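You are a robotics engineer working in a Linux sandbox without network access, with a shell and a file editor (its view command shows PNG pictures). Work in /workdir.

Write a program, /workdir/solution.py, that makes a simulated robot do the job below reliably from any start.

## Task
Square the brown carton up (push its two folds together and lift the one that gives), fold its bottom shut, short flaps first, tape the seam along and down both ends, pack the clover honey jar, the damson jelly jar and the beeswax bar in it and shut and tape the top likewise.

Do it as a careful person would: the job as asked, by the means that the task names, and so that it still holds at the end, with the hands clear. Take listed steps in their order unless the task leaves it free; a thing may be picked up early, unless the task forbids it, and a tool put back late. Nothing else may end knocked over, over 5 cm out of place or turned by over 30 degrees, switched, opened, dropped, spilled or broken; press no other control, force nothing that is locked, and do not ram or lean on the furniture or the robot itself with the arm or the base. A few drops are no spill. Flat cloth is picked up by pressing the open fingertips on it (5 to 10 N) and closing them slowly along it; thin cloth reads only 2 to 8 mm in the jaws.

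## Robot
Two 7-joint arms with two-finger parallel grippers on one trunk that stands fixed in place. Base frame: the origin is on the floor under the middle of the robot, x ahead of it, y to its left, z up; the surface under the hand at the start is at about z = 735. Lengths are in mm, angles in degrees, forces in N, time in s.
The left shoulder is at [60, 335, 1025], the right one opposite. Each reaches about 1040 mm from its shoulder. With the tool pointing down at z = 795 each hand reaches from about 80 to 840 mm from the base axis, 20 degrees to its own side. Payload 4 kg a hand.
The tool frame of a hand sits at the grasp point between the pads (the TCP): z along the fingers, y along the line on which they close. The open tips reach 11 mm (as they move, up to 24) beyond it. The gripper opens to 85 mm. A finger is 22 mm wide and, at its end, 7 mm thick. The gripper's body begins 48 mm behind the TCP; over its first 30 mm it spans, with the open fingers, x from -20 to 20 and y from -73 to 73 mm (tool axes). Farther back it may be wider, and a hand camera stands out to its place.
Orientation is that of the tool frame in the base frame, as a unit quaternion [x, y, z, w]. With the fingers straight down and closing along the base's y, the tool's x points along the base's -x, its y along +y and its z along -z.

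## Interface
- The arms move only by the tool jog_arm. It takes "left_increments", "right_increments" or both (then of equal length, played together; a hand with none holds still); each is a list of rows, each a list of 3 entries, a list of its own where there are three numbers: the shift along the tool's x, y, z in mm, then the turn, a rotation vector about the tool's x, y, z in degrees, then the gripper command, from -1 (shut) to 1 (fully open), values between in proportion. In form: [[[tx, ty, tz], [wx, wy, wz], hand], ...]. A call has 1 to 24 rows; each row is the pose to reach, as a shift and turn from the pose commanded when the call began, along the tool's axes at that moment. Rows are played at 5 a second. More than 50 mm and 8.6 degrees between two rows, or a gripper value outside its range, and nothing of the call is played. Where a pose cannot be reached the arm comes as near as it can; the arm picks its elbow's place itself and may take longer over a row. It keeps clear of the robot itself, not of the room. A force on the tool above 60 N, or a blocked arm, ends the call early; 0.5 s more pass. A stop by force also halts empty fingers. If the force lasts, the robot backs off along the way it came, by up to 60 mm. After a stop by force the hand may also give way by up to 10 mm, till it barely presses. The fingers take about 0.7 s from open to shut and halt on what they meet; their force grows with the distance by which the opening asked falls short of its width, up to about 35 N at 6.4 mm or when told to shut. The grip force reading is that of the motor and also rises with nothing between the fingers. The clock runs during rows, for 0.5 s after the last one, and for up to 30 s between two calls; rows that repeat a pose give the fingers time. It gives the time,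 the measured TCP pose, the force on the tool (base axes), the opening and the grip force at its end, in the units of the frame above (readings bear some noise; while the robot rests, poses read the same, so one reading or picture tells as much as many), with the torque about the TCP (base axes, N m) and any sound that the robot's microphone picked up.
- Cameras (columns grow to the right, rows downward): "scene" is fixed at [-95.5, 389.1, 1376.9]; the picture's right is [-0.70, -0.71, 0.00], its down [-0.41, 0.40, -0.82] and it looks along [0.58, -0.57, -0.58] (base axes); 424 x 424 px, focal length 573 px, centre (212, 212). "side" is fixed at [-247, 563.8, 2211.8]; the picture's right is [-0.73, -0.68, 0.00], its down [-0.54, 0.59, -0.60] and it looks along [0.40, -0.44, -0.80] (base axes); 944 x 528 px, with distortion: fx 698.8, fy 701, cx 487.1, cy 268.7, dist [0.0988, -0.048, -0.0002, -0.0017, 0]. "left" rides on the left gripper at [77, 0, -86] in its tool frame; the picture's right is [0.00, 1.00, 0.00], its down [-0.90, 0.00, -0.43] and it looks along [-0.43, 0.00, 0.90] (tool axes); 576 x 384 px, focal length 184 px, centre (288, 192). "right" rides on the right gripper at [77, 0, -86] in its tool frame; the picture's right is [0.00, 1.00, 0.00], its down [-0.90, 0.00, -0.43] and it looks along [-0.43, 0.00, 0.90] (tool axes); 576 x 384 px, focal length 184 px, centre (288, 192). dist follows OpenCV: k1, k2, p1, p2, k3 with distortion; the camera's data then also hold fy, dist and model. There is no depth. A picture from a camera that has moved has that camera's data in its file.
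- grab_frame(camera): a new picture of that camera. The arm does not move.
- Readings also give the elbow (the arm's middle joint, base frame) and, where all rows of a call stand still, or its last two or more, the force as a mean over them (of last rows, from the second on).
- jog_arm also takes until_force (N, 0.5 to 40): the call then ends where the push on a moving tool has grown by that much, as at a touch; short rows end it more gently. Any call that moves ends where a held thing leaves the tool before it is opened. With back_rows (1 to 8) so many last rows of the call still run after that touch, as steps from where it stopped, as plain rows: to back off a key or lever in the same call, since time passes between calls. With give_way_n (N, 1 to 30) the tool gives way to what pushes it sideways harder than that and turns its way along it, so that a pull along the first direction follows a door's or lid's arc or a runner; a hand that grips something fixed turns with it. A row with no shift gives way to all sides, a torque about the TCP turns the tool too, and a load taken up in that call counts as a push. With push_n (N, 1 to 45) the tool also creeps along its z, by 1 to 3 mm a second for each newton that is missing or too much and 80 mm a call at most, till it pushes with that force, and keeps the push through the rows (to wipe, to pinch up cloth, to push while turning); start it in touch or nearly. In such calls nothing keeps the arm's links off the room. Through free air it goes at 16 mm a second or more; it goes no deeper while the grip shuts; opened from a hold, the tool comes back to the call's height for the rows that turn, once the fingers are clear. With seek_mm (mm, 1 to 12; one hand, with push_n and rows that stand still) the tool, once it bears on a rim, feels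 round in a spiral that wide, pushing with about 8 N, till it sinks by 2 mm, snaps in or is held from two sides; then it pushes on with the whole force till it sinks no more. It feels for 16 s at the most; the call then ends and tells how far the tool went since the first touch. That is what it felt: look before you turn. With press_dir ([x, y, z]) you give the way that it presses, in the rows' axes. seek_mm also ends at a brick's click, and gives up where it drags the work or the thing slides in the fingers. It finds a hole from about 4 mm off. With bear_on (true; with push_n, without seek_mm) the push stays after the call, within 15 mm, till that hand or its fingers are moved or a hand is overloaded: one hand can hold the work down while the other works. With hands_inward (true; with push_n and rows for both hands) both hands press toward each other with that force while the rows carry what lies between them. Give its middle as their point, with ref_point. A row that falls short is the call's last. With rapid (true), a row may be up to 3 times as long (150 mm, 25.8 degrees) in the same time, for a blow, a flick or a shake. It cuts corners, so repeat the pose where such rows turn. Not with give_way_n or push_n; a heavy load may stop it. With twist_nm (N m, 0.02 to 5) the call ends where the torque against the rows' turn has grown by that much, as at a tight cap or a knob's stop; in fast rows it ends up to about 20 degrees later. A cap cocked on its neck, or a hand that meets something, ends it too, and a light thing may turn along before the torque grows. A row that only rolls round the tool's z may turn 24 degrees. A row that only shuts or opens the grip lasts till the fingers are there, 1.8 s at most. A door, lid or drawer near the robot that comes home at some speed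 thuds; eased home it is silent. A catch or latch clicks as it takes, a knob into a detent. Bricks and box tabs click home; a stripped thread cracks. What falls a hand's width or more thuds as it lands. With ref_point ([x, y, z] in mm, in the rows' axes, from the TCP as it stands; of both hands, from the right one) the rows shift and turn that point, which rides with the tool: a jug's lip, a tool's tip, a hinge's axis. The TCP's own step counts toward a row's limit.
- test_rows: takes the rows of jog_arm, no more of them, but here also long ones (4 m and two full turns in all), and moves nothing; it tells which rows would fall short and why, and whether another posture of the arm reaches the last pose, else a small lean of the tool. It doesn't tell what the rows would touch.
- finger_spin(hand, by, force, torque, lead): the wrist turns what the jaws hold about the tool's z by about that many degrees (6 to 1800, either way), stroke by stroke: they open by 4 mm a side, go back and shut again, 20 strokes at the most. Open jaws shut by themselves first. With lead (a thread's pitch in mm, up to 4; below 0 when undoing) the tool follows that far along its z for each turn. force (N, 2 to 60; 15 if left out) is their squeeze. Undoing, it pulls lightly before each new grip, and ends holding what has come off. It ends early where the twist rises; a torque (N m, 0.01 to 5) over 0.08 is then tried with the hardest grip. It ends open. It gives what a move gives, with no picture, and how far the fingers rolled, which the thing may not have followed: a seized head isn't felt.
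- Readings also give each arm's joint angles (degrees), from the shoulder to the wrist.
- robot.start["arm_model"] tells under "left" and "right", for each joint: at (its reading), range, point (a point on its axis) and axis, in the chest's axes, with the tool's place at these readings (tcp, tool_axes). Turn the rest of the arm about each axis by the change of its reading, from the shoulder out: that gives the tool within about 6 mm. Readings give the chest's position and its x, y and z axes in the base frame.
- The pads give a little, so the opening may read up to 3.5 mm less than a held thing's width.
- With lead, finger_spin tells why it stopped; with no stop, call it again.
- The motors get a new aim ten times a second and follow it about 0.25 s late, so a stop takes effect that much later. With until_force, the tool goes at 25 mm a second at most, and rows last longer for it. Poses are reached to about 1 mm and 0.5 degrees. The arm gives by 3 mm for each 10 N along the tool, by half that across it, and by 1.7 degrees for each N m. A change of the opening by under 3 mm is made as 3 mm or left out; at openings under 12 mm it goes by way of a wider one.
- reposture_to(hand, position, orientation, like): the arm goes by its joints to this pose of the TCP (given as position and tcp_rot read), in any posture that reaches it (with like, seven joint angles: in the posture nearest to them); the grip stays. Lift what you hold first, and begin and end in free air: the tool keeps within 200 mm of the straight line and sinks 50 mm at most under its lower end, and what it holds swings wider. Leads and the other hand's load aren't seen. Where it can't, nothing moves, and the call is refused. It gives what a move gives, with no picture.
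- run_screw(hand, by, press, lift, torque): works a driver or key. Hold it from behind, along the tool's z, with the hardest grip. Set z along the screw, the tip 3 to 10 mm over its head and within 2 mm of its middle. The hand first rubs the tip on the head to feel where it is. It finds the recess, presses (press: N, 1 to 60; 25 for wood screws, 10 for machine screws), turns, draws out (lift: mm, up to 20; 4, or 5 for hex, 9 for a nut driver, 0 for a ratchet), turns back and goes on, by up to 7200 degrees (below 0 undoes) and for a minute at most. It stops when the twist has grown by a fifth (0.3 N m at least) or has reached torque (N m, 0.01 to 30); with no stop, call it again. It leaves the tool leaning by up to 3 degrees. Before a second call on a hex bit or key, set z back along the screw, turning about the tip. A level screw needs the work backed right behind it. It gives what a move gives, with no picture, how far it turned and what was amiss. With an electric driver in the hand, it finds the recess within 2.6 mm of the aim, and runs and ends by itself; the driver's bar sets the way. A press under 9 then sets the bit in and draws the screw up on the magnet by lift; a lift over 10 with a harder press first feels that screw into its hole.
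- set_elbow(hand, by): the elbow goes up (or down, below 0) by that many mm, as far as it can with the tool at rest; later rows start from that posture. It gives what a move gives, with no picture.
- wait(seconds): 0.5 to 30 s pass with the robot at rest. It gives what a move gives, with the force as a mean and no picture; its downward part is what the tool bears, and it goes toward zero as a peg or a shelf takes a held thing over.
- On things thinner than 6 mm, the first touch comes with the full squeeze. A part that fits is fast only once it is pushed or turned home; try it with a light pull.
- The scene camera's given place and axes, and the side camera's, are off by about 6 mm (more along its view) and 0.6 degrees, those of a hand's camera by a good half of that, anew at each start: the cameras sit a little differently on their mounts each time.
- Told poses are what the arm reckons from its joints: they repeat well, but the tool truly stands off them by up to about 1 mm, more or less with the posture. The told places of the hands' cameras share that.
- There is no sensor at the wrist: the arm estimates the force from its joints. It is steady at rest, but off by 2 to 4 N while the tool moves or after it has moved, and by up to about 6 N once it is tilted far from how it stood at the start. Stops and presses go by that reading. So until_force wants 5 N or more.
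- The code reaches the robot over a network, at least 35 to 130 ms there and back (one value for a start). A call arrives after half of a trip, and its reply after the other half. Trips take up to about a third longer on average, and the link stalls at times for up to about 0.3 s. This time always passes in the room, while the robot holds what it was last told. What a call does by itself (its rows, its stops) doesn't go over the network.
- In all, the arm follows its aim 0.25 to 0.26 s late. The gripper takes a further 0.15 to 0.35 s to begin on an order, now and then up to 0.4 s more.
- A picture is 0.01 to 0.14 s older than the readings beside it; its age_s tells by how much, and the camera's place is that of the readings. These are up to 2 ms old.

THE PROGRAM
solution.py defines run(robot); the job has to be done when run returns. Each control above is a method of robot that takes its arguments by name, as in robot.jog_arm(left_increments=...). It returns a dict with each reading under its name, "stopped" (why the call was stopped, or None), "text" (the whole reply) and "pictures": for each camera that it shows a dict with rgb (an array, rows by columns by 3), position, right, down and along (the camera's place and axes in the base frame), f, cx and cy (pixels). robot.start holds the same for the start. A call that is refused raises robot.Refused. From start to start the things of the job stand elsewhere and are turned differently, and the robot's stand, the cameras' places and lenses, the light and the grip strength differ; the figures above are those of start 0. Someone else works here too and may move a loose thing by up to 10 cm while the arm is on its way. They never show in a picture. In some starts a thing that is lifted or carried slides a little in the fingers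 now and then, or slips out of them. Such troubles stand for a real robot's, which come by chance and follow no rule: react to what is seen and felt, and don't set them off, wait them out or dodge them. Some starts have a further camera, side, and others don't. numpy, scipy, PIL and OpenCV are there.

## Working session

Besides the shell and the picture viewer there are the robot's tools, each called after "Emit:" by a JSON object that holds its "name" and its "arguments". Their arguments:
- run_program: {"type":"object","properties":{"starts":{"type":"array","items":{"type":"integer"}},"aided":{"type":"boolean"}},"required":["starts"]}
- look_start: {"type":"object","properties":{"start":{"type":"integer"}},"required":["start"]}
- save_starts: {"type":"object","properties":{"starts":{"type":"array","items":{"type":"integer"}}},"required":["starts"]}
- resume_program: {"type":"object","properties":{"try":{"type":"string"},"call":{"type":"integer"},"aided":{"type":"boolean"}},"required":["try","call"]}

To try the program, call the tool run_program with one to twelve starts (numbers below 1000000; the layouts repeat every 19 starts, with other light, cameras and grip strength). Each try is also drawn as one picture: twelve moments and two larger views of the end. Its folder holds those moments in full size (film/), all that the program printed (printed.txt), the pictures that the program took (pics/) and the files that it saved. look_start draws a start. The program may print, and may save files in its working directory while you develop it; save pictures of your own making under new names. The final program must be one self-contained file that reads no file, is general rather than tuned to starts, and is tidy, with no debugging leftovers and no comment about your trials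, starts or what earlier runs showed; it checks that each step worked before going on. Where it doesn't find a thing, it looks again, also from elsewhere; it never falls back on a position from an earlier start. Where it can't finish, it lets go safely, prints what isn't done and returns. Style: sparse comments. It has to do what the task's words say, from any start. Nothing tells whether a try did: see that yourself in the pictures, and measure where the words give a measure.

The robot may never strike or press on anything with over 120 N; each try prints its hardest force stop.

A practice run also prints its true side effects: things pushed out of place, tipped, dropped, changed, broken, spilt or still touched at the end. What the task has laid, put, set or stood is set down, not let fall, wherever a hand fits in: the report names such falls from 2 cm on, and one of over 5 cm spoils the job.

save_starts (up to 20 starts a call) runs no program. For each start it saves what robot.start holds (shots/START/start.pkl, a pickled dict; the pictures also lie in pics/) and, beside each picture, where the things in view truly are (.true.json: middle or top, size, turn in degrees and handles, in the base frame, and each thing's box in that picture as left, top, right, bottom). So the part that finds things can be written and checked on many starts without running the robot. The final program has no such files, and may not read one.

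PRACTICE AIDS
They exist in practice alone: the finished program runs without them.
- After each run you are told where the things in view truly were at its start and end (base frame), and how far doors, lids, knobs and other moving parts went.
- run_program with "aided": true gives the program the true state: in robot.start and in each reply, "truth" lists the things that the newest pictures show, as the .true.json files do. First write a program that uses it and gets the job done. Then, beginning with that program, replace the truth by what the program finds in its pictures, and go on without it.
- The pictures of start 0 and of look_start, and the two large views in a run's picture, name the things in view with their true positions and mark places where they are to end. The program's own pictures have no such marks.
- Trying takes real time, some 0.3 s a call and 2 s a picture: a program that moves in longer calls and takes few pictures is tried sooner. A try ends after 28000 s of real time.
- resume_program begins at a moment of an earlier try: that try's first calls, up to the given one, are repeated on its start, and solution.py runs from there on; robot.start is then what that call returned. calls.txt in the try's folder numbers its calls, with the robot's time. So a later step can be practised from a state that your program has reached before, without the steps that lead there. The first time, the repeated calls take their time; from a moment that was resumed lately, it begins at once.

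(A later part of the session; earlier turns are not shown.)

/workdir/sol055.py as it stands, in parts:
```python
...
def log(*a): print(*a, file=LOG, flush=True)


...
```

```bash
cd /workdir/dev; cat job.py
```

```text
PARKED = {LEFT: Pose((470, 130, 1065), tool(90), 85.), RIGHT: Pose((470, -470, 1065), tool(-90), 85.)}
POSTURE = {LEFT: (9, 22, -26, 77, 9, 83, 56), RIGHT: (-55, 26, -57, 81, 22, 84, 88)}
FLOOR = 2 * CARD
HAND = {FLAT: RIGHT, GUN: RIGHT, **dict.fromkeys(GOODS, LEFT)}
TRIES = 2


class Job:
    def __init__(self, robot):
        self.robot, self.hands = robot, Hands(robot)
        self.mounts = {h: np.zeros(6) for h in HANDS}
        self.bench = self.box = self.overhead = self.gun_home = self.held = None

    def view(self, h):
        self.hands.wait(.5)
        return View(self.robot.grab_frame(camera=h)['pictures'][h], self.mounts[h], self.hands.gap(h))

    def park(self):
        """Brings the empty hands up and apart, and unwinds an arm that has come into an odd posture."""
        hands = self.hands
        hands.rise(SAFE)
        hands.attempt({h: [PARKED[h]] for h in HANDS}, step=45.)
        for h in HANDS:
            off = abs(hands.joints(h) - POSTURE[h]).max()
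            if off > 55:
                hands.dbg('odd', False, [h])
                hands.attempt({h: [Pose(PARKED[h].p + Z * 45)]})
            if off > 20 or h in hands.guessed:
                hands.reposture(h, PARKED[h].shifted(Z * 45 * (off > 55)), POSTURE[h])
        if any(norm(hands.aim[h].p - PARKED[h].p) > 1 for h in HANDS):
            hands.move({h: [PARKED[h]] for h in HANDS})
        hands.dbg('parked')

    def sweep(self, shift=0.):
        """Views of the whole table from both hands."""
        self.park()
        views = {h: [] for h in HANDS}
        for x, turn in ((390, 5), (470, 90), (523, 180)):
            self.hands.both(lambda h: Pose((x + shift, SIDE[h] * (255 + shift) - 125, 1065), tool(SIDE[h] * turn)), ())
            for h in HANDS:
                views[h].append(self.view(h))
        return views

    def find_loose(self, views, name):
        h, y = {FLAT: (None, -130), GUN: (RIGHT, -500)}.get(name, (LEFT, 130))
        everything = views[LEFT] + views[RIGHT]
        return (find(views.get(h, everything), name, SHAPES[name], Frame(470, y), 360)
                or find(everything, name, SHAPES[name], Frame(470, -150), 620))

    def survey(self, attempt):
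        """Finds everything, and on these things how the two cameras sit on their mounts."""
        views = self.sweep(40. * (0, 1, -1)[attempt % 3])
        everything, mounts = views[LEFT] + views[RIGHT], list(self.mounts.values())
        for mount in mounts:
            mount[:] = 0
        sheet, = search(everything, SHEET, Frame(460, -130), 340, cell=5.)
        flat, = fit(everything, [(SHAPES[FLAT], slot_to_left(everything, sheet))], (9, 5, 3), mounts)
        things = {FLAT: flat if flat.fits > .7 else None, **{name: self.find_loose(views, name) for name in (GUN, *GOODS)}}
        missing = [name for name, frame in things.items() if frame is None]
        if missing:
            raise Trouble('not found: ' + ', '.join(missing))
        frames = fit(everything, [(SHAPES[name], frame) for name, frame in things.items()], (3, 2), mounts)
        self.bench = Bench(everything, dict(zip(things, frames)))

    def look(self, h, frame, height, turn):
        """A view with the hand's camera over a place, or as near to that as the arm likes."""
        R = tool(turn)
        pose = Pose(frame(0, 0, height) - 54 * R[:, 0], R, 85.)
        for _ in range(15):
            if strain(h, pose):
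                pose = pose.shifted(.1 * ((380, SIDE[h] * 300, height) - pose.p))
        self.hands.rise(SAFE, [h])
        self.hands.go(h, pose, step=45.)
        return self.view(h)

    def locate(self, name, turn=None):
        """Looks where a loose thing lies now: from above its last place, else all over the table."""
        things = self.bench.things
        h = HAND[name]
        for _ in range(4):
            last = things[name]
            facing = {GUN: last.yaw - 180, FLAT: wrap(last.yaw, 180) - 180}.get(name, turn)
            middle = Frame(*last(-20, 0)[:2]) if name == GUN else last
            view = self.look(h, middle, SAFE + 40 * (name == FLAT), facing)
            for other in set(things) & set(GOODS) - {name} if h == LEFT else ():
                things[other] = find([view], other, SHAPES[other], things[other], 120) or things[other]
            found = find([view], name, SHAPES[name], last, 130) or self.find_loose(self.sweep(), name)
            if found is None:
                break
            things[name] = found
            if found.distance(last) < 30:
                return found
        raise Trouble(f'the {name} was not found')

    def see_carton(self, shape):
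        """Looks at the standing carton from above; None if it does not have that shape."""
        height = max(shape.top + 170, SAFE)
        for above in (0, 70, 0):
            last = self.box
            self.overhead = self.look(RIGHT, last, height + above, last.yaw - 180)
            box = find([self.overhead], CARTON, shape, last, 130, last.yaw + np.arange(-48, 49, 3))
            if box:
                self.box = box
                if box.distance(last) < 35 and box.seen > .8:
                    return box if box.fits > .6 else None
        return None

    def carton_at_work(self, shape, height, goal=None):
        """The stiff carton's place, after bringing it to where there is room to work on it."""
        goal = goal or self.bench.work
        for _ in range(3):
            box = self.see_carton(shape)
            if box is None:
                raise Trouble('the carton does not stand as it should')
            box = Frame(box.x, box.y, box.yaw)
            if abs(box.x - goal.x) < 15 and abs(box.y - goal.y) < 20 and abs(box.yaw - goal.yaw) < 6:
                return box
            self.hands.slide(box, goal, height)
            self.box = goal
            self.park()
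        raise Trouble('the carton does not stay at the work place')

    def take(self, name, choose):
        """Grips a loose thing in the pose chosen for its place, looking once more on the way down."""
        hands, things = self.hands, self.bench.things
        h = HAND[name]
        for _ in range(4):
            frame = self.locate(name, swing_and_turn(choose(things[name]).R, SIDE[h])[1])
            pose = choose(frame)
            high = Pose(pose.p + Z * 200, pose.R, 85.)
            hands.go(h, Pose(R=pose.R), high.at_height(max(high.p[2], SAFE - 40)), high.shifted(-Z * 100))
            again, = fit([self.view(h)], [(SHAPES[name], frame)])
            hands.dbg(f'again {name} {again.distance(frame):.1f} {again.fits:.2f} {again.seen:.2f}', False, [h])
            if again.fits < .4 or again.distance(frame) > 5:
                continue
            hands.go(h, pose.shifted(Z * 70), step=15)
            if hands.touch(h, -Z * 70, 10):
                continue
            hands.grip({h: 0. if name == GUN else WIDTH[name] - 6})
            hands.dbg('gripped', False, [h])
            if self.holds(name):
                self.held = name, pose
                return frame, pose
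            hands.grip({h: pose.gap})
        raise Trouble(f'the {name} could not be gripped')

    def holds(self, name):
        return -4.5 < self.hands.gap(HAND[name]) - WIDTH[name] < 3

    def set_down(self, pose, gap):
        """Lowers what a hand holds until it stands, lets go and lifts the fingers off it."""
        hands, h = self.hands, HAND[self.held[0]]
        hands.touch(h, Z * (pose.p[2] - 1 - hands.aim[h].p[2]), 8)
        hands.dbg('set', False, [h])
        hands.move({h: [Pose(gap=gap)] * 6}, letting_go=True)
        self.held = None
        hands.shift(h, Z * 50, step=15, letting_go=True)

    def put_back(self):
        name, pose = self.held
        hands, h = self.hands, HAND[name]
        hands.rise(SAFE - 20, [h], step=20)
        hands.go(h, Pose(pose.p, pose.R).at_height(SAFE - 20), Pose(pose.p + Z * 30), step=25, turn=6)
        self.set_down(pose, pose.gap)

    def carry(self, goal, lift):
        """Carries what a hand holds low over the table to a goal and sets it down."""
        name, pose = self.held
        hands, h, start = self.hands, HAND[name], self.bench.things[name]

        def at(k, z):
            frame = start.toward(goal, k)
            return Pose(frame.place(start.local(pose.p)) + Z * z, frame.R @ start.R.T @ pose.R)
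        hands.go(h, at(0, lift), step=8)
        hands.go(h, at(.5, lift), at(1, lift), step=14, turn=4)
        self.bench.things[name] = goal
        self.set_down(at(1, 0), pose.gap)

    def move_gun(self, goal, arrived):
        """Slides the gun to a goal, unless it has arrived where it should be."""
        for attempt in range(4):
            if arrived(self.locate(GUN)):
                return
            if attempt < 3:
                gun, _ = self.take(GUN, lambda gun: gun_grip(gun, 0))
                self.gun_home = self.gun_home or gun
                self.carry(Frame(goal.x, goal.y, gun.yaw + wrap(goal.yaw - gun.yaw)), 4)
                self.park()
        raise Trouble('the tape gun does not stay where it is laid')

    def ready_gun(self):
        def handy(gun):
            return gun.y < -605 and gun.x < 570 and -5 < gun.yaw < 32 and strain(RIGHT, gun_grip(gun, GUN_LEAN)) < 8
        self.move_gun(self.bench.gun_stand(), handy)

    def make_room(self, attempt):
        """Moves the gun and whatever lies on the work place aside."""
        bench = self.bench
        for name in sorted(set(GOODS) & set(bench.things), key=lambda name: -bench.things[name].y):
            if bench.in_the_way(name, bench.things[name]) or bench.grasp(name, bench.things[name])[1] < 8:
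                _, pose = self.take(name, lambda frame: bench.grasp(name, frame, (0, 20, 35, -20))[0])
                self.carry(*bench.aside(name, pose))
                if bench.in_the_way(name, self.locate(name, 90)):
                    raise Trouble(f'the {name} is still in the way')
        self.park()
        self.ready_gun()

    def stand_up(self, attempt):
        """Slides the flat carton to the work place, opens it and stands it on its top flaps."""
        hands, bench = self.hands, self.bench
        if not (self.box and self.see_carton(TUBE)):
            tube = hands.open_tube(self.flat_at_work())
            hands.clasp_tube(tube)
            self.box = Frame(bench.work.x, bench.work.y, 3)
            hands.roll_over(tube, ON_SIDE + 6, self.box, ON_FLAPS, 85., 58., 8.)
            hands.leave_ends(self.box, ON_FLAPS)
            self.park()
            if not self.see_carton(TUBE):
                raise Trouble('the carton does not stand')
        del bench.things[FLAT]

    def flat_at_work(self):
        bench = self.bench
        goal = Frame(bench.work.x, bench.work.y - HALF_WIDTH)
        for _ in range(7):
            flat = self.locate(FLAT)
            flat = Frame(flat.x, flat.y, wrap(flat.yaw))
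            if abs(flat.x - goal.x) < 10 and abs(flat.y - goal.y) < 20 and abs(flat.yaw) < 4:
                return flat
            step = goal if abs(flat.yaw) < 80 else goal.turned(flat.yaw - 70 * np.sign(flat.yaw))
            self.hands.drag_flat([flat] + bench.flat_way(flat, step))
            bench.things[FLAT] = step
            self.park()
        raise Trouble('the flat carton does not slide to the work place')

    def square_up(self, attempt):
        work = self.bench.work
        for _ in range(4):
            tube = self.see_carton(TUBE)
            if tube is None:
                raise Trouble('the carton does not stand')
            if abs(tube.skew) < 5 and tube.distance(work) < 15 and abs(tube.yaw - work.yaw) < 6:
                return
            self.hands.square(tube, work, 45. if tube.skew < -3 else 0.)
            self.box = work
            self.park()
        raise Trouble('the corners do not stay square')

    def fold_bottom(self, attempt):
        if attempt == 0 or not self.folded(BOTTOM_UP):
            if attempt:
                self.square_up(attempt)
            self.hands.fold_bottom(Frame(self.box.x, self.box.y, self.box.yaw + self.box.skew / 3))
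            self.park()
            if not self.folded(BOTTOM_UP):
                raise Trouble('the flaps do not stay folded')

    def folded(self, shape, angle=42.):
        box = self.see_carton(shape)
        return box is not None and min(box.folds) > angle

    def seal(self, shape, height, attempt):
        """Tapes the upper seam and lays the gun down again."""
        hands = self.hands
        self.ready_gun()
        box = self.carton_at_work(shape, height)
        gun, pose = self.take(GUN, lambda gun: gun_grip(gun, GUN_LEAN))
        roller = (gun(*ROLLER, GUN_HEIGHT) - pose.p) @ pose.R - hands.lag(RIGHT) @ pose.R * (1, 0, 1)
        hands.shift(RIGHT, Z * 12, step=4)
        hands.tape(box, height, pose.R.T @ gun.R, roller, attempt)
        self.put_back()
        self.park()
        if not self.folded(shape, 80.) or not self.taped(self.box, height + LID):
            raise Trouble('the tape is not on all the way')

    def taped(self, box, top):
        """Looks at both ends of the carton for tape along the seam and down the walls."""
        views, shares = [], []
        for h in HANDS:
            views.append(self.look(h, Frame(*box(0, SIDE[h] * 240)[:2]), top + 110, box.yaw - 180 * (h == RIGHT)))
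            shares.append(tape_share(views[-1:], box, [(SIDE[h] * END, top - depth) for depth in range(12, 45, 4)]))
            self.park()
        shares.append(tape_share(views, box, [(y, top) for y in range(-100, 101, 5)]))
        self.hands.dbg(f'TAPE {shares}', False, [])
        return min(shares) > .93

    def turn_upright(self, attempt):
        work, halfway = self.bench.work, self.bench.halfway
        if attempt == 0 or self.folded(BOTTOM_UP, 80.):
            self.hands.turn_over(self.carton_at_work(BOTTOM_UP, ON_FLAPS), ON_FLAPS, halfway, ON_SIDE)
            self.box = halfway
            self.park()
        if attempt == 0 or self.see_carton(ON_ITS_SIDE):
            self.hands.turn_over(self.carton_at_work(ON_ITS_SIDE, ON_SIDE, halfway), ON_SIDE, work, UPRIGHT)
            self.box = work
            self.park()
        if not self.see_carton(OPEN_BOX):
            raise Trouble('the carton does not stand upright')

    def packed(self, name):
        """Whether the last view into the carton shows a thing at its place."""
        place = Frame(*self.box(0, SLOTS[name][0])[:2])
        return looks_like(name, [self.overhead], place, SHAPES[name].top + FLOOR)

    def pack(self, name, attempt):
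        box = self.carton_at_work(OPEN_BOX, UPRIGHT)
        if not self.packed(name):
            self.park()
            self.put_in(name, box)
            self.park()
            if not (self.see_carton(OPEN_BOX) and self.packed(name)):
                raise Trouble(f'the {name} is not at its place in the carton')
        del self.bench.things[name]

    def put_in(self, name, box):
        hands = self.hands
        y, lean, height = SLOTS[name]
        _, pose = self.take(name, lambda frame: self.bench.grasp(name, frame)[0])
        goal = Pose(box(0, y, TABLE + FLOOR + height), box.tool(90, lean, 90))
        high = Pose(box(0, y * .55, UPRIGHT + 200), box.tool(90, max(lean, 0), 90))
        rim = Pose(box(0, y * .7, TABLE + 160), box.tool(90, max(lean, -12), 90))
        self.view(LEFT)
        hands.shift(LEFT, Z * 12, step=5)
        hands.rise(high.p[2], [LEFT], step=25)
        hands.go(LEFT, Pose(box(0, 260, high.p[2])), high, step=25)
        self.view(LEFT)
        hands.go(LEFT, rim, goal.shifted(Z * 50), step=15, turn=4)
        self.set_down(goal, WIDTH[name] + 7)
        hands.go(LEFT, rim, high, step=20)

    def fold_top(self, attempt):
        if attempt == 0 or not self.folded(SHUT_BOX):
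            self.hands.fold_top(self.carton_at_work(OPEN_BOX, UPRIGHT))
            self.park()
            if not self.folded(SHUT_BOX):
                raise Trouble('the flaps do not stay folded')

    def tidy(self, attempt):
        home = self.gun_home
        if home:
            self.move_gun(home, lambda gun: gun.distance(home) < 20 and abs(wrap(gun.yaw - home.yaw)) < 10)
        self.park()

    def recover(self):
        """Draws the hands back from the work, puts back what one of them holds, and parks them."""
        hands = self.hands
        if self.held and not self.holds(self.held[0]):
            self.held = None
        for h in HANDS:
            aim = hands.aim[h]
            if aim.p[2] < SAFE - 30 and not (self.held and HAND[self.held[0]] == h):
                hands.attempt({h: [Pose(gap=min(85., hands.gap(h) + 10))] * 5})
                hands.attempt({h: [hands.aim[h].shifted(-aim.R[:, 2] * 35)]}, step=10)
                hands.attempt({h: [hands.aim[h].at_height(SAFE)]}, step=20)
        if self.held:
            hands.attempt({h: [PARKED[h]] for h in HANDS if h != HAND[self.held[0]]})
            self.put_back()
        self.park()

    def recovered(self):
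        """Whether the hands got clear and empty; if not, what is held is at least set down where it is."""
        for last_resort in (False, False, True):
            try:
                if last_resort and self.held:
                    name, pose = self.held
                    self.set_down(pose, pose.gap)
                self.recover()
                return True
            except Trouble as trouble:
                self.hands.dbg('trouble', True)
                print(f'Trouble in letting go: {trouble}')
        return False

    def run(self):
        steps = [('find the things', self.survey), ('make room', self.make_room),
                 ('open the carton', self.stand_up), ('square it up', self.square_up),
                 ('fold the bottom', self.fold_bottom), ('tape the bottom', partial(self.seal, BOTTOM_UP, ON_FLAPS)),
                 ('turn the carton upright', self.turn_upright),
                 *[('pack the ' + name, partial(self.pack, name)) for name in GOODS],
                 ('fold the top', self.fold_top), ('tape the top', partial(self.seal, SHUT_BOX, UPRIGHT)),
                 ('put the tape gun back', self.tidy)]
        steps = steps[FIRST(self):STOP]
        for k, (what, step) in enumerate(steps):
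            self.hands.dbg('STEP ' + what, False, [], self)
            if not self.persist(what, step):
                if step != self.tidy and not self.held:
                    self.persist(*steps[-1])
                print('Not done: ' + ', '.join(what for what, _ in steps[k:-1] or steps[-1:]))
                return
        print('Done.')

    def persist(self, what, step):
        for attempt in range(TRIES):
            try:
                step(attempt)
                return True
            except Trouble as trouble:
                self.hands.dbg('trouble', True)
                print(f'Trouble at "{what}": {trouble}')
            if not self.recovered():
                break
        return False


def run(robot):
    Job(robot).run()
```

```bash
cd /workdir/dev; cat dbg.py res.sh mk.sh sm.sh lg.sh sub.py u7.py
```

```text
import glob, pickle, sys, traceback, time
np.set_printoptions(precision=1, suppress=True, linewidth=200)
LOG = open('log.txt', 'w'); COUNT = [0]; LAST = {}
def log(*a): print(*a, file=LOG, flush=True)


def truth(reply):
    return {x['name']: x for x in reply.get('truth') or []}


def state(T):
    out = [''.join(w[0] for w in k.split()[2:]) + f"={t['now']:.0f}" for k, t in sorted(T.items()) if 'now' in t and not k.endswith(('back wall', 'right wall'))]
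    if 'brown carton left wall' in T and 'brown carton right wall' in T:
        l, r = (np.array(T[f'brown carton {k} wall']['centre']) for k in ('left', 'right'))
        out += [f"| box {(l + r) / 2} {wrap(bearing(l - r) - 90, 180):.1f}"]
    out += [f"| {k.split()[0]} {t['centre']} {t.get('yaw', '')} {t.get('tilt', '')}" for k, t in T.items() if k.endswith(('jar', 'bar', 'gun', 'brown carton'))]
    return ' '.join(out).replace('.0,', ',').replace('.0]', ']').replace('.0 ', ' ')


def snap(arms, cam, name):
    r = arms.robot.grab_frame(camera=cam)
    p = r['pictures'][cam]; COUNT[0] += 1
    cv2.imwrite(f'd{COUNT[0]:03d}_{name}.png', p['rgb'][:, :, ::-1])
    if cam in HANDS:
        pickle.dump(dict(pic=p, truth=r.get('truth'), gap=arms.gap(cam), aim=(arms.position(cam), arms.orientation(cam)), mount=LAST.get('mounts', {}).get(cam)), open(f'd{COUNT[0]:03d}_{name}.pkl', 'wb'))
    if r.get('truth'): log(f'   ST{COUNT[0]}', state(truth(r)))
    return p


def F(f): return f and (f.x, f.y, f.yaw, f.skew)
def G(t): return t and Frame(*t)


def FIRST(job):
    if not RESUME: return 0
    D = pickle.load(open(glob.glob(f'/workdir/runs/{RESUME[0]}/step{RESUME[1]:02d}.pkl')[0], 'rb'))
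    b = job.bench = Bench.__new__(Bench); b.__dict__.update(D['bench'])
    b.things = {k: G(v) for k, v in D['things'].items()}; b.work, b.halfway = G(D['work']), G(D['halfway'])
    job.box, job.gun_home = G(D['box']), G(D['home'])
    for h in HANDS: job.mounts[h][:] = D['mounts'][h]
    LAST['step'] = RESUME[1]; LAST['calls'] = D['calls']; LAST['mounts'] = job.mounts
    return RESUME[1]


def dbg(a, tag, picture=False, hands=HANDS, job=None):
    if job:
        k = LAST['step'] = LAST.get('step', 0) + 1
        b = job.bench
        if b: pickle.dump(dict(bench={k: v for k, v in b.__dict__.items() if k not in ('things', 'work', 'halfway')}, things={k: F(v) for k, v in b.things.items()},
                               work=F(b.work), halfway=F(b.halfway), box=F(job.box), home=F(job.gun_home), mounts=job.mounts, calls=LAST.get('calls')), open(f'step{k - 1:02d}.pkl', 'wb'))
        tag += f' #{k - 1}'
    log(f"[{tag}] t={a.reading['clock']} n={LAST.get('calls')}", *a.sounds[getattr(a, 'told', 0):])
    a.told = len(a.sounds)
    for h in hands:
        log('  ', h[0], a.position(h), 'lag', a.lag(h), 'F', a.force(h), 'T', a.torque(h), a.gap(h), ' '.join(f'{q:.0f}' for q in a.joints(h)))
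    if picture and (PICTURES or tag == 'trouble'):
        snap(a, 'scene', tag.split()[0])
    if tag == 'trouble': log(traceback.format_exc()[-900:])


def view(self, h):
    self.hands.wait(.5)
    LAST['mounts'] = self.mounts
    return View(snap(self.hands, h, h), self.mounts[h], self.hands.gap(h))


_note = Arms.note
def note(self, reply):
    _note(self, reply)
    extra = [l[:170] for l in reply['text'].split('\n') if l and not l.startswith(('clock', 'left_', 'right_', 'chest', 'left joints', 'right joints', 'heard', 'stops so far', 'stopped in row', 'waited'))]
    if extra: log('   NOTE', extra)


_find = find
def find(views, name, *a, **k):
    f = _find(views, name, *a, **k)
    log('   find', name, f and f'{f.x:.1f} {f.y:.1f} {f.yaw:.1f} sk {f.skew:.1f} fits {f.fits:.2f} seen {f.seen:.2f}' + (f' folds {np.array(f.folds)}' if f.folds[0] > 1 else ''))
    return f


_Bench = Bench.__init__
def bench(self, *a):
    _Bench(self, *a); log('BENCH', self.edge, self.work.x, {k[:4]: (round(f.x), round(f.y), round(f.yaw)) for k, f in self.things.items()}, LAST['mounts'])


class Counting:
    def __init__(self, robot): self.__dict__['r'] = robot
    def __getattr__(self, k):
        v = getattr(self.r, k)
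        if k in ('jog_arm', 'wait', 'grab_frame', 'reposture_to', 'test_rows', 'set_elbow'): LAST['calls'] = LAST.get('calls', 0) + 1
        return v


PICTURES = False
RESUME, STOP = None, None
Arms.note, Arms.dbg, Job.view, Bench.__init__ = note, dbg, view, bench
_run = run
def run(robot):
    t = time.time(); _run(Counting(robot)); print('real', round(time.time() - t))
#!/bin/bash
# res.sh RUN STEP STOP : build for resuming
cd /workdir/dev; ./mk.sh core.py see.py plan.py hands.py job.py dbg.py
if [ -n "$1" ]; then sed -i "s/^RESUME, STOP = .*/RESUME, STOP = ('$1*', $2), ${3:-None}/" ../solution.py; grep -h "STEP.*#$2\]" ../runs/$1*/log.txt; fi
#!/bin/bash
cd /workdir/dev; cat "$@" > /workdir/solution.py; python -m py_compile /workdir/solution.py
#!/bin/bash
# summary of runs: sm.sh 052 053
for p in "$@"; do for r in /workdir/runs/$p*; do echo "== $(basename $r): $(grep -v '^real' $r/printed.txt | tr '\n' ';' | cut -c1-600) $(grep real $r/printed.txt)"
grep -E "TAPE|NOTE|odd|rollstop" $r/log.txt | sed -E 's/np.float64//g; s/ t=[0-9.]+//; s/^ +//' | cut -c1-200; done; done
#!/bin/bash
# lg.sh RUN 'from' 'to' : compact log
awk "/$2/,/${3:-XXXX}/" /workdir/runs/$1*/log.txt | grep -v "^  File\|^    \|^Trace\|^$" | sed -E 's/; the commanded pose.*//; s/np.float64//g; s/ST([0-9]+) ([a-z]+=-?[0-9]+ )*/ST\1 /; s/  +/ /g; s/ T \[[^]]*\]//' | cut -c1-${4:-200}
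def sub(f,a,b):
    s=open(f).read(); assert s.count(a)==1,(f,a,s.count(a)); open(f,'w').write(s.replace(a,b))
exec(open('u2.py').read().split("if __name__")[0])
run=glob.glob(f'/workdir/runs/{sys.argv[1]}*')[0]; ims=[]
for a in sys.argv[2:]:
    n,sh=a.split(':'); D=load(glob.glob(f'{run}/d{int(n):03d}_*.pkl')[0]); v=View(D['pic'],D['mount'],D['gap']); shape=globals()[sh]
    f=find([v],CARTON,shape,Frame(445,-205),130,np.arange(-30,60,3))
    if f is None: print(a,None); f=Frame(445,-205,25)
    else: print(a,f.origin,f.yaw,f.skew,f.fits,f.folds)
    ims.append(draw(v,shape.at(f),WARMTH,2.4)[:520,340:1040])
while len(ims)%2: ims.append(ims[0]*0)
cv2.imwrite('/workdir/v/a.png',np.vstack([np.hstack(ims[k:k+2]) for k in range(0,len(ims),2)]))
```

```bash
cd /workdir/dev; cat core.py see.py plan.py > /tmp/lib.py; cat u2.py; ./lg.sh 055_start17 'turn the carton' | head -60; python u7.py 055_start17 25:ON_ITS_SIDE 26:ON_ITS_SIDE 27:ON_ITS_SIDE 28:ON_ITS_SIDE
```

```text
exec(open('u0.py').read())
import sys
def draw(view,parts,colour,k=2,box=None):
    w,n,p,_,_=view.edges(parts,colour,3)
    im=cv2.resize(view.rgb[:,:,::-1].astype(np.uint8),None,fx=k,fy=k,interpolation=cv2.INTER_CUBIC)
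    q=view.project(w@np.vstack(parts)); r=((p-q)*n).sum(1)
    for a,b,c in zip(q,n,r):
        cv2.line(im,tuple(np.int32((a+.5)*k)),tuple(np.int32((a+.5+b*c*5)*k)),(0,255,0) if c>0 else (0,0,255),1)
    return im
if __name__=='__main__':
  ims=[]
  for s,h in ((15,RIGHT),(2,RIGHT),(6,RIGHT)):
    T=things(s); m=np.zeros(6); V=[View(load(f'/workdir/runs/046_start{s}/s{k}{h}.pkl')['pic'],m) for k in range(3)]
    ims.append(np.hstack([draw(V[k],SHAPES[FLAT].at(true_frame(T,FLAT)),WARMTH,1.25)[:300] for k in (0,2)]))
  cv2.imwrite('/workdir/v/a.png',np.vstack(ims))
[STEP turn the carton upright #6] t=438.4 n=187
 ST24 | box [ 457.5 -205.5 861. ] 27.4 | brown [388, -238, 861] -63 90 | clover [412, 215, 768] -101 0 | damson [498, 113, 768] 60 0 | beeswax [643, 248, 747] 86 0
 find carton 457.3 -202.9 27.4 sk -2.4 fits 0.94 seen 1.00 folds [90. 90.]
[squeeze] t=453.1 n=194
 l [386.5 -90. 864.8] lag [-2.1 4.2 -0.3] F [-6.9 11.2 3. ] 60.9 67 63 -16 132 -51 -98 74
 r [ 510.5 -329.1 866.4] lag [ 4.2 -7.3 1.3] F [ 5.8 -6.9 0.9] 60.9 -74 103 -86 93 23 61 164
[rolled] t=458.5 n=195
 l [ 432.4 -118.1 835.3] lag [-1.5 5.8 -1.2] F [-1.6 11.5 1.7] 60.5 -8 67 -59 109 6 2 47
 r [ 489. -381.6 836.6] lag [ 1.8 -7. 0.1] F [ 4.4 -9.2 -0.2] 60.9 -51 74 -56 70 10 89 97
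[parked] t=469.7 n=200
 l [ 470.2 129.7 1064.6] lag [ 0.2 -0.3 -0.4] F [ 1. -0.1 0.8] 85.0 9 22 -25 77 9 82 56
 r [ 470.5 -470.5 1066.1] lag [ 0.5 -0.5 1.1] F [ 2.1 1. -1.2] 85.0 -57 28 -61 81 24 85 87
 ST25 | box [ 455.5 -250.5 813.5] 12.6 | brown [455, -248, 890] -77 180 | clover [412, 215, 768] -101 0 | damson [498, 113, 768] 60 0 | beeswax [643, 248, 747] 86 0
 find carton 453.0 -247.7 12.6 sk 0.0 fits 0.55 seen 1.00
[trouble] t=473.3 n=203
 l [ 470.1 130.1 1064.8] lag [ 0.1 0.1 -0.2] F [0.8 0.1 0.9] 85.0 9 22 -25 77 10 82 56
 r [ 404.5 -260.9 1062.8] lag [0.3 0.3 0.8] F [ 0.7 0.2 -0.8] 85.0 -30 10 -48 96 8 77 -8
 ST26 | box [ 455.5 -250.5 813.5] 12.6 | brown [455, -248, 890] -77 180 | clover [412, 215, 768] -101 0 | damson [498, 113, 768] 60 0 | beeswax [643, 248, 747] 86 0
<run_path>.Trouble: the carton does not stand as it should
[parked] t=476.1 n=205
 l [ 470.1 130.1 1064.8] lag [ 0.1 0.1 -0.2] F [1. 0. 0.5] 85.0 9 22 -25 77 10 82 56
 r [ 470. -470. 1065.7] lag [0. 0. 0.7] F [ 1.6 2. -0.9] 85.0 -57 28 -61 81 24 85 87
 ST27 | box [ 455.5 -250.5 813.5] 12.6 | brown [455, -248, 890] -77 180 | clover [412, 215, 768] -101 0 | damson [498, 113, 768] 60 0 | beeswax [643, 248, 747] 86 0
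 find carton None
 ST28 | box [ 455.5 -250.5 813.5] 12.6 | brown [455, -248, 890] -77 180 | clover [412, 215, 768] -101 0 | damson [498, 113, 768] 60 0 | beeswax [643, 248, 747] 86 0
 find carton 425.9 -244.3 12.6 sk -0.8 fits 0.51 seen 1.00 folds [90. 90.]
 ST29 | box [ 455.5 -250.5 813.5] 12.6 | brown [455, -248, 890] -77 180 | clover [412, 215, 768] -101 0 | damson [498, 113, 768] 60 0 | beeswax [643, 248, 747] 86 0
 find carton 453.2 -247.4 12.5 sk 0.0 fits 0.56 seen 1.00
 ST30 | box [ 455.5 -250.5 813.5] 12.6 | brown [455, -248, 890] -77 180 | clover [412, 215, 768] -101 0 | damson [498, 113, 768] 60 0 | beeswax [643, 248, 747] 86 0
 find carton 428.9 -261.5 12.5 sk 0.0 fits 0.51 seen 1.00
[trouble] t=486.7 n=217
 l [ 469.9 130. 1064.8] lag [-0.1 0. -0.2] F [1.3 0.5 0.8] 85.0 9 22 -25 77 9 82 56
 r [ 400.7 -259.6 1083.3] lag [ 0.3 -0.5 0.3] F [ 1.4 0.1 -0.6] 85.0 -31 9 -50 93 7 81 -7
 ST31 | box [ 455.5 -250.5 813.5] 12.6 | brown [455, -248, 890] -77 180 | clover [412, 215, 768] -101 0 | damson [498, 113, 768] 60 0 | beeswax [643, 248, 747] 86 0
<run_path>.Trouble: the carton does not stand upright
[parked] t=489.5 n=219
 l [ 469.9 130.1 1064.9] lag [-0.1 0.1 -0.1] F [1. 0.6 0.8] 85.0 9 22 -25 77 9 82 56
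 r [ 470.3 -469.5 1065.6] lag [0.3 0.5 0.6] F [ 1.2 2.4 -0.6] 85.0 -57 28 -60 81 23 85 87
 ST32 | box [ 455.5 -250.5 813.5] 12.6 | brown [455, -248, 890] -77 180 | clover [412, 215, 768] -101 0 | damson [498, 113, 768] 60 0 | beeswax [643, 248, 747] 86 0 | red [536, -619, 764] 15 0
 find tape gun 537.8 -617.3 15.3 sk 0.0 fits 1.00 seen 1.00
 ST33 | box [ 455.5 -250.5 813.5] 12.6 | brown [455, -248, 890] -77 180 | clover [412, 215, 768] -101 0 | damson [498, 113, 768] 60 0 | beeswax [643, 248, 747] 86 0 | red [536, -619, 764] 15 0
 find tape gun 537.5 -617.3 15.3 sk 0.0 fits 1.00 seen 1.00
 ST34 | box [ 455.5 -250.5 813.5] 12.6 | brown [455, -248, 890] -77 180 | clover [412, 215, 768] -101 0 | damson [498, 113, 768] 60 0 | beeswax [643, 248, 747] 86 0 | red [536, -619, 764] 15 0
[again tape gun 1.6 0.94 1.00] t=498.6 n=228
 r [ 499.9 -645.7 864.8] lag [ 0.2 -0.1 0.8] F [0.3 1.3 0. ] 85.0 -54 46 -33 80 26 62 31
[gripped] t=507.9 n=231
 r [ 499.9 -645.5 764.8] lag [0.2 0.1 0.8] F [-0.3 0.9 -1.3] 22.0 -51 54 -28 85 30 50 28
[set] t=513.0 n=234
 r [ 503.2 -457.6 764.8] lag [ 0.2 -0.1 1.8] F [ 2.4 0.8 -1.3] 22.0 -33 46 -26 102 30 38 3
[parked] t=522.4 n=238
 l [ 469.9 130. 1064.8] lag [-0.1 0. -0.2] F [0.6 0.6 0.8] 85.0 9 22 -25 77 9 82 56
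 r [ 469.9 -470.8 1064.9] lag [-0.1 -0.8 -0.1] F [ 0.2 1. -0.4] 85.0 -56 27 -58 81 22 84 88
 ST35 | box [ 455.5 -250.5 813.5] 12.6 | brown [455, -248, 890] -77 180 | clover [412, 215, 768] -101 0 | damson [498, 113, 768] 60 0 | beeswax [643, 248, 747] 86 0 | red [541, -431, 764] 13 0
 find tape gun 541.5 -429.1 13.0 sk 0.0 fits 1.00 seen 1.00
[parked] t=529.0 n=242
 l [ 469.9 130. 1064.9] lag [-0.1 0. -0.1] F [0.7 0.5 0.9] 85.0 9 22 -25 77 9 82 56
 r [ 470.3 -471. 1065.1] lag [ 0.3 -1. 0.1] F [ 1.3 1.4 -0.8] 85.0 -56 26 -58 81 22 84 89
25:ON_ITS_SIDE [ 453.  -247.7    0. ] 12.567991794476784 0.0006248461664802213 0.5532994923857868 (np.float64(0.0), np.float64(0.0))Traceback (most recent call last):
  File "/workdir/dev/u7.py", line 4, in <module>
    n,sh=a.split(':'); D=load(glob.glob(f'{run}/d{int(n):03d}_*.pkl')[0]); v=View(D['pic'],D['mount'],D['gap']); shape=globals()[sh]
                              ~~~~~~~~~~~~~~~~~~~~~~~~~~~~~~~~~~~~~~~^^^
IndexError: list index out of range
```

```bash
cd /workdir/dev; python u7.py 055_start17 25:ON_ITS_SIDE 29:ON_ITS_SIDE; cp /workdir/v/a.png /workdir/v/c.png; cat u0.py
```

```text
25:ON_ITS_SIDE [ 453.  -247.7    0. ] 12.567991794476784 0.0006248461664802213 0.5532994923857868 (np.float64(0.0), np.float64(0.0))
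29:ON_ITS_SIDE [ 453.2 -247.4    0. ] 12.503705116682971 0.0008130977014020877 0.5550239234449761 (np.float64(0.0), np.float64(0.0))
exec(open('core.py').read()+open('see.py').read())
import pickle,glob,time,json
np.set_printoptions(precision=1, suppress=True, linewidth=200)
def load(p): return pickle.load(open(p,'rb'))
def things(i):
    T={}
    for f in glob.glob(f'/workdir/shots/{i}/pics/*.true.json'):
        for t in json.load(open(f))['things']: T[t['name']]=t
    return T
def true_frame(T,name):
    t=T.get({FLAT:'brown carton',GUN:'red tape gun'}.get(name,name))
    if t is None: return None
    if name==FLAT:
        f=Frame(*t['centre'][:2],t['yaw']+90); return Frame(*f(0,-75)[:2],f.yaw)
    return Frame(*t['centre'][:2],t['yaw'])
def err(f,t,per=360):
    return 'n/a' if t is None else f'{f.x-t.x:.1f} {f.y-t.y:.1f} {wrap(f.yaw-t.yaw,per) if per>1 else 0:.1f}'
```

View /workdir/v/a.png

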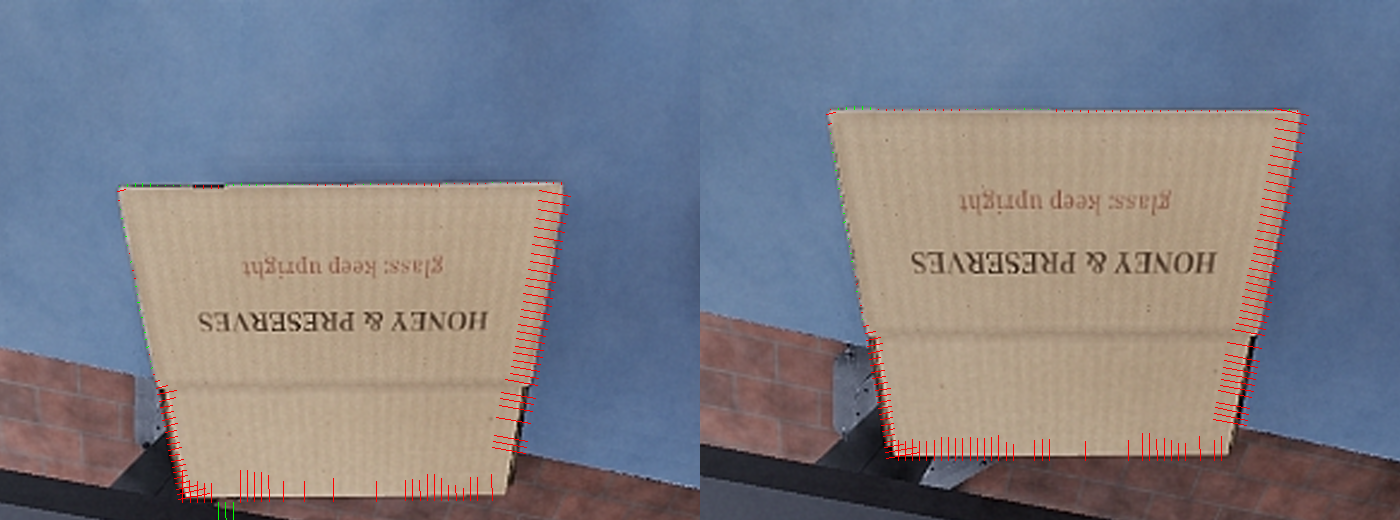

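```bash
cd /workdir/dev; cat > x1.py <<'EOF'
# collects carton views with their true shapes
import glob,re,pickle
out=[]
for r in sorted(glob.glob('/workdir/runs/05[2-9]*')+glob.glob('/workdir/runs/06*')):
    step=None; L=open(r+'/log.txt').read().split('\n')
    for i,l in enumerate(L):
        m=re.match(r'\[STEP (.*) #(\d+)\]',l)
        if m: step=int(m[2])
        m=re.match(r'\s+ST(\d+) (.*)\| box \[(.*?)\] (\S+)',l)
        if m and L[i+1].startswith('   find carton'):
            f=glob.glob(f'{r}/d{int(m[1]):03d}_right.pkl')
            if f: out.append((f[0],step,[float(v) for v in m[3].split()],float(m[4]),m[2],L[i+1]))
pickle.dump(out,open('/tmp/cartons.pkl','wb')); print(len(out))
for o in out[:45]: print(o[0][14:30],o[1:4],o[4][:90],o[5][15:])
EOF
python x1.py
```

```text
307
052_start15/d019 (2, [441.5, -202.0, 861.0], 12.7) bbf=0 fbf=0 ftf=1 lbf=0 ltf=0 lw=61 rbf=-0 rtf=-0  441.7 -202.3 13.3 sk -28.0 fits 0.83 seen 1.00
052_start15/d020 (3, [441.5, -202.0, 861.0], 12.7) bbf=0 fbf=0 ftf=1 lbf=0 ltf=0 lw=61 rbf=-0 rtf=-0  441.4 -202.3 13.3 sk -27.8 fits 0.82 seen 1.00
052_start15/d021 (3, [448.5, -205.0, 861.0], 26.8) bbf=0 fbf=0 ftf=1 lbf=0 ltf=0 lw=88 rbf=1 rtf=-0  448.7 -204.3 26.7 sk -1.7 fits 0.77 seen 1.00
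052_start15/d022 (4, [447.0, -203.5, 861.0], 27.1) bbf=53 btf=-0 fbf=53 ftf=1 lbf=90 ltf=0 lw=87 rbf=90 rtf=-0  446.9 -203.9 27.4 sk -3.1 fits 0.86 seen 1.00 folds [54.  53.4]
052_start15/d024 (5, [447.0, -203.5, 861.0], 27.1) bbf=53 btf=-0 fbf=53 ftf=1 lbf=90 ltf=0 lw=87 rbf=90 rtf=-0  446.9 -204.0 27.4 sk -3.1 fits 0.88 seen 1.00 folds [53.9 53.3]
052_start15/d027 (5, [448.0, -203.5, 861.0], 28.3) bbf=90 btf=0 fbf=90 ftf=1 lbf=90 ltf=0 lw=87 rbf=90 rtf=-0  447.4 -203.7 28.4 sk -1.8 fits 0.72 seen 1.00 folds [90. 90.]
052_start15/d030 (6, [448.0, -203.5, 861.0], 28.3) bbf=90 btf=0 fbf=90 ftf=1 lbf=90 ltf=0 lw=87 rbf=90 rtf=-0  447.4 -203.5 28.4 sk -1.9 fits 0.75 seen 1.00 folds [90. 90.]
052_start15/d031 (6, [445.0, -250.0, 813.0], 12.4) bbf=90 btf=0 fbf=90 ftf=1 lbf=90 ltf=0 lw=87 rbf=90 rtf=-0  442.5 -247.5 12.6 sk 0.0 fits 0.72 seen 1.00
052_start15/d032 (6, [445.5, -205.0, 787.0], 23.4) bbf=90 btf=0 fbf=90 ftf=1 lbf=90 ltf=0 lw=88 rbf=90 rtf=-0  444.5 -205.1 23.7 sk 0.0 fits 0.75 seen 1.00
052_start15/d033 (7, [445.5, -205.0, 787.0], 23.4) bbf=90 btf=0 fbf=90 ftf=1 lbf=90 ltf=0 lw=88 rbf=90 rtf=-0  444.4 -204.9 23.7 sk 0.0 fits 0.76 seen 1.00
052_start15/d038 (7, [445.5, -205.0, 787.0], 23.4) bbf=90 btf=0 fbf=90 ftf=1 lbf=90 ltf=0 lw=88 rbf=90 rtf=-0  444.6 -204.9 23.6 sk 0.0 fits 0.73 seen 1.00
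052_start15/d039 (8, [445.5, -205.0, 787.0], 23.4) bbf=90 btf=0 fbf=90 ftf=1 lbf=90 ltf=0 lw=88 rbf=90 rtf=-0  444.4 -205.1 23.7 sk 0.0 fits 0.75 seen 1.00
052_start15/d044 (8, [445.5, -205.0, 787.0], 23.4) bbf=90 btf=0 fbf=90 ftf=1 lbf=90 ltf=0 lw=88 rbf=90 rtf=-0  444.6 -205.0 23.6 sk 0.0 fits 0.75 seen 1.00
052_start15/d045 (9, [445.5, -205.0, 787.0], 23.4) bbf=90 btf=0 fbf=90 ftf=1 lbf=90 ltf=0 lw=88 rbf=90 rtf=-0  444.6 -204.9 23.7 sk 0.0 fits 0.75 seen 1.00
052_start15/d050 (9, [445.5, -205.0, 787.0], 23.4) bbf=90 btf=0 fbf=90 ftf=1 lbf=90 ltf=0 lw=88 rbf=90 rtf=-0  444.6 -205.1 23.6 sk 0.0 fits 0.74 seen 1.00
052_start15/d051 (10, [445.5, -205.0, 787.0], 23.4) bbf=90 btf=0 fbf=90 ftf=1 lbf=90 ltf=0 lw=88 rbf=90 rtf=-0  444.5 -205.0 23.7 sk 0.0 fits 0.74 seen 1.00
052_start15/d052 (10, [445.5, -205.0, 787.0], 23.4) bbf=90 btf=53 fbf=90 ftf=53 lbf=90 ltf=89 lw=88 rbf=90 rtf=89  444.9 -204.6 23.5 sk 3.2 fits 0.90 seen 1.00 folds [53.6 53.5]
052_start15/d054 (11, [445.5, -205.0, 787.0], 23.4) bbf=90 btf=53 fbf=90 ftf=53 lbf=90 ltf=89 lw=88 rbf=90 rtf=89  445.1 -204.5 23.5 sk 3.4 fits 0.90 seen 1.00 folds [53.4 53.1]
052_start15/d057 (11, [445.5, -205.5, 787.0], 23.5) bbf=90 btf=90 fbf=90 ftf=90 lbf=90 ltf=90 lw=88 rbf=90 rtf=90  445.3 -205.6 23.5 sk 2.1 fits 0.87 seen 1.00 folds [90. 90.]
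053_start12/d013 (2, [443.5, -202.5, 861.0], 13.7) bbf=0 fbf=0 ftf=1 lbf=0 ltf=0 lw=60 rbf=-0 rtf=-0  444.5 -203.7 14.3 sk -27.9 fits 0.83 seen 1.00
053_start12/d014 (3, [443.5, -202.5, 861.0], 13.7) bbf=0 fbf=0 ftf=1 lbf=0 ltf=0 lw=60 rbf=-0 rtf=-0  444.6 -203.4 14.3 sk -27.9 fits 0.81 seen 1.00
053_start12/d015 (3, [446.5, -202.5, 861.0], 27.4) bbf=0 fbf=0 ftf=1 lbf=1 ltf=0 lw=88 rbf=1 rtf=-0  448.1 -202.7 27.2 sk -2.1 fits 0.87 seen 1.00
053_start12/d021 (5, [448.5, -203.0, 861.0], 28.6) bbf=90 btf=1 fbf=90 ftf=1 lbf=91 ltf=0 lw=87 rbf=90  448.9 -203.7 28.2 sk -1.9 fits 0.89 seen 1.00 folds [90. 90.]
053_start12/d024 (6, [448.5, -203.0, 861.0], 28.6) bbf=90 btf=1 fbf=90 ftf=1 lbf=91 ltf=0 lw=87 rbf=90  449.1 -203.4 28.3 sk -2.0 fits 0.89 seen 1.00 folds [90. 90.]
053_start12/d026 (6, [450.0, -203.0, 861.0], 28.4) bbf=90 btf=1 fbf=90 ftf=1 lbf=90 ltf=0 lw=87 rbf=90 rtf=-0  450.9 -203.5 28.2 sk -2.0 fits 0.88 seen 1.00 folds [90. 90.]
053_start12/d027 (6, [450.0, -203.0, 861.0], 28.4) bbf=90 btf=1 fbf=90 ftf=1 lbf=90 ltf=0 lw=87 rbf=90 rtf=-0  450.7 -203.5 28.3 sk -2.0 fits 0.88 seen 1.00 folds [90. 90.]
053_start14/d017 (2, [440.5, -202.0, 861.0], 12.2) bbf=0 btf=-0 fbf=0 ftf=1 lbf=0 ltf=0 lw=60 rbf=-0 rtf=-0  441.7 -202.5 12.8 sk -28.8 fits 0.95 seen 1.00
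053_start14/d018 (3, [440.5, -202.0, 861.0], 12.2) bbf=0 btf=-0 fbf=0 ftf=1 lbf=0 ltf=0 lw=60 rbf=-0 rtf=-0  441.8 -202.4 12.8 sk -28.8 fits 0.95 seen 1.00
053_start14/d019 (3, [445.5, -202.0, 861.0], 26.8) bbf=0 btf=0 fbf=0 ftf=1 lbf=0 ltf=0 lw=88 rbf=0 rtf=-0  446.6 -203.4 26.7 sk -1.5 fits 0.89 seen 1.00
053_start14/d025 (5, [447.5, -204.0, 861.0], 28.6) bbf=90 btf=0 fbf=90 ftf=1 lbf=90 ltf=0 lw=87 rbf=90 rtf=-0  447.7 -204.6 28.6 sk -2.4 fits 0.89 seen 1.00 folds [90. 90.]
053_start14/d028 (6, [447.5, -204.0, 861.0], 28.6) bbf=90 btf=0 fbf=90 ftf=1 lbf=90 ltf=0 lw=87 rbf=90 rtf=-0  447.8 -204.6 28.5 sk -2.5 fits 0.90 seen 1.00 folds [90. 90.]
053_start14/d029 (6, [444.5, -250.5, 813.0], 12.1) bbf=90 btf=0 fbf=90 ftf=1 lbf=90 ltf=0 lw=87 rbf=90 rtf=-0  442.7 -249.2 12.4 sk 0.0 fits 0.76 seen 1.00
053_start14/d030 (6, [444.5, -205.5, 787.0], 23.5) bbf=90 btf=0 fbf=90 ftf=1 lbf=90 ltf=0 lw=88 rbf=90 rtf=-0  444.9 -206.3 23.7 sk 0.0 fits 0.86 seen 1.00
053_start14/d031 (7, [444.5, -205.5, 787.0], 23.5) bbf=90 btf=0 fbf=90 ftf=1 lbf=90 ltf=0 lw=88 rbf=90 rtf=-0  445.0 -206.3 23.6 sk 0.0 fits 0.85 seen 1.00
053_start14/d036 (7, [444.5, -205.5, 787.0], 23.5) bbf=90 btf=0 fbf=90 ftf=1 lbf=90 ltf=0 lw=88 rbf=90 rtf=-0  444.9 -206.0 23.6 sk 0.0 fits 0.85 seen 1.00
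053_start14/d037 (8, [444.5, -205.5, 787.0], 23.5) bbf=90 btf=0 fbf=90 ftf=1 lbf=90 ltf=0 lw=88 rbf=90 rtf=-0  444.9 -206.0 23.6 sk 0.0 fits 0.85 seen 1.00
053_start14/d042 (8, [444.5, -205.5, 787.0], 23.5) bbf=90 btf=0 fbf=90 ftf=1 lbf=90 ltf=0 lw=88 rbf=90 rtf=-0  444.6 -206.1 23.6 sk 0.0 fits 0.85 seen 1.00
053_start14/d043 (9, [444.5, -205.5, 787.0], 23.5) bbf=90 btf=0 fbf=90 ftf=1 lbf=90 ltf=0 lw=88 rbf=90 rtf=-0  444.6 -206.2 23.6 sk 0.0 fits 0.84 seen 1.00
053_start14/d048 (9, [444.5, -205.5, 787.0], 23.5) bbf=90 btf=0 fbf=90 ftf=1 lbf=90 ltf=0 lw=88 rbf=90 rtf=-0  444.8 -206.3 23.5 sk 0.0 fits 0.87 seen 1.00
053_start14/d049 (10, [444.5, -205.5, 787.0], 23.5) bbf=90 btf=0 fbf=90 ftf=1 lbf=90 ltf=0 lw=88 rbf=90 rtf=-0  444.9 -206.4 23.5 sk 0.0 fits 0.86 seen 1.00
053_start14/d050 (10, [444.5, -205.5, 787.0], 23.5) bbf=90 btf=53 fbf=90 ftf=53 lbf=90 ltf=89 lw=88 rbf=90 rtf=89  445.3 -205.5 23.3 sk 3.6 fits 0.97 seen 1.00 folds [53.5 53.6]
053_start14/d052 (11, [444.5, -205.5, 787.0], 23.5) bbf=90 btf=53 fbf=90 ftf=53 lbf=90 ltf=89 lw=88 rbf=90 rtf=89  445.2 -205.4 23.4 sk 3.8 fits 0.97 seen 1.00 folds [53.8 53.1]
053_start14/d055 (11, [445.5, -206.5, 787.0], 23.5) bbf=90 btf=90 fbf=90 ftf=90 lbf=90 ltf=90 lw=88 rbf=90 rtf=90  445.8 -207.1 23.5 sk 2.5 fits 0.93 seen 1.00 folds [90. 90.]
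053_start2/d019_ (2, [402.5, -201.0, 861.0], 11.1) bbf=0 btf=-0 fbf=0 ftf=0 lbf=0 ltf=0 lw=62 rbf=-0 rtf=-0  401.7 -201.2 11.4 sk -27.2 fits 0.94 seen 1.00
053_start2/d020_ (3, [402.5, -201.0, 861.0], 11.1) bbf=0 btf=-0 fbf=0 ftf=0 lbf=0 ltf=0 lw=62 rbf=-0 rtf=-0  401.8 -201.1 11.3 sk -27.1 fits 0.95 seen 1.00
```

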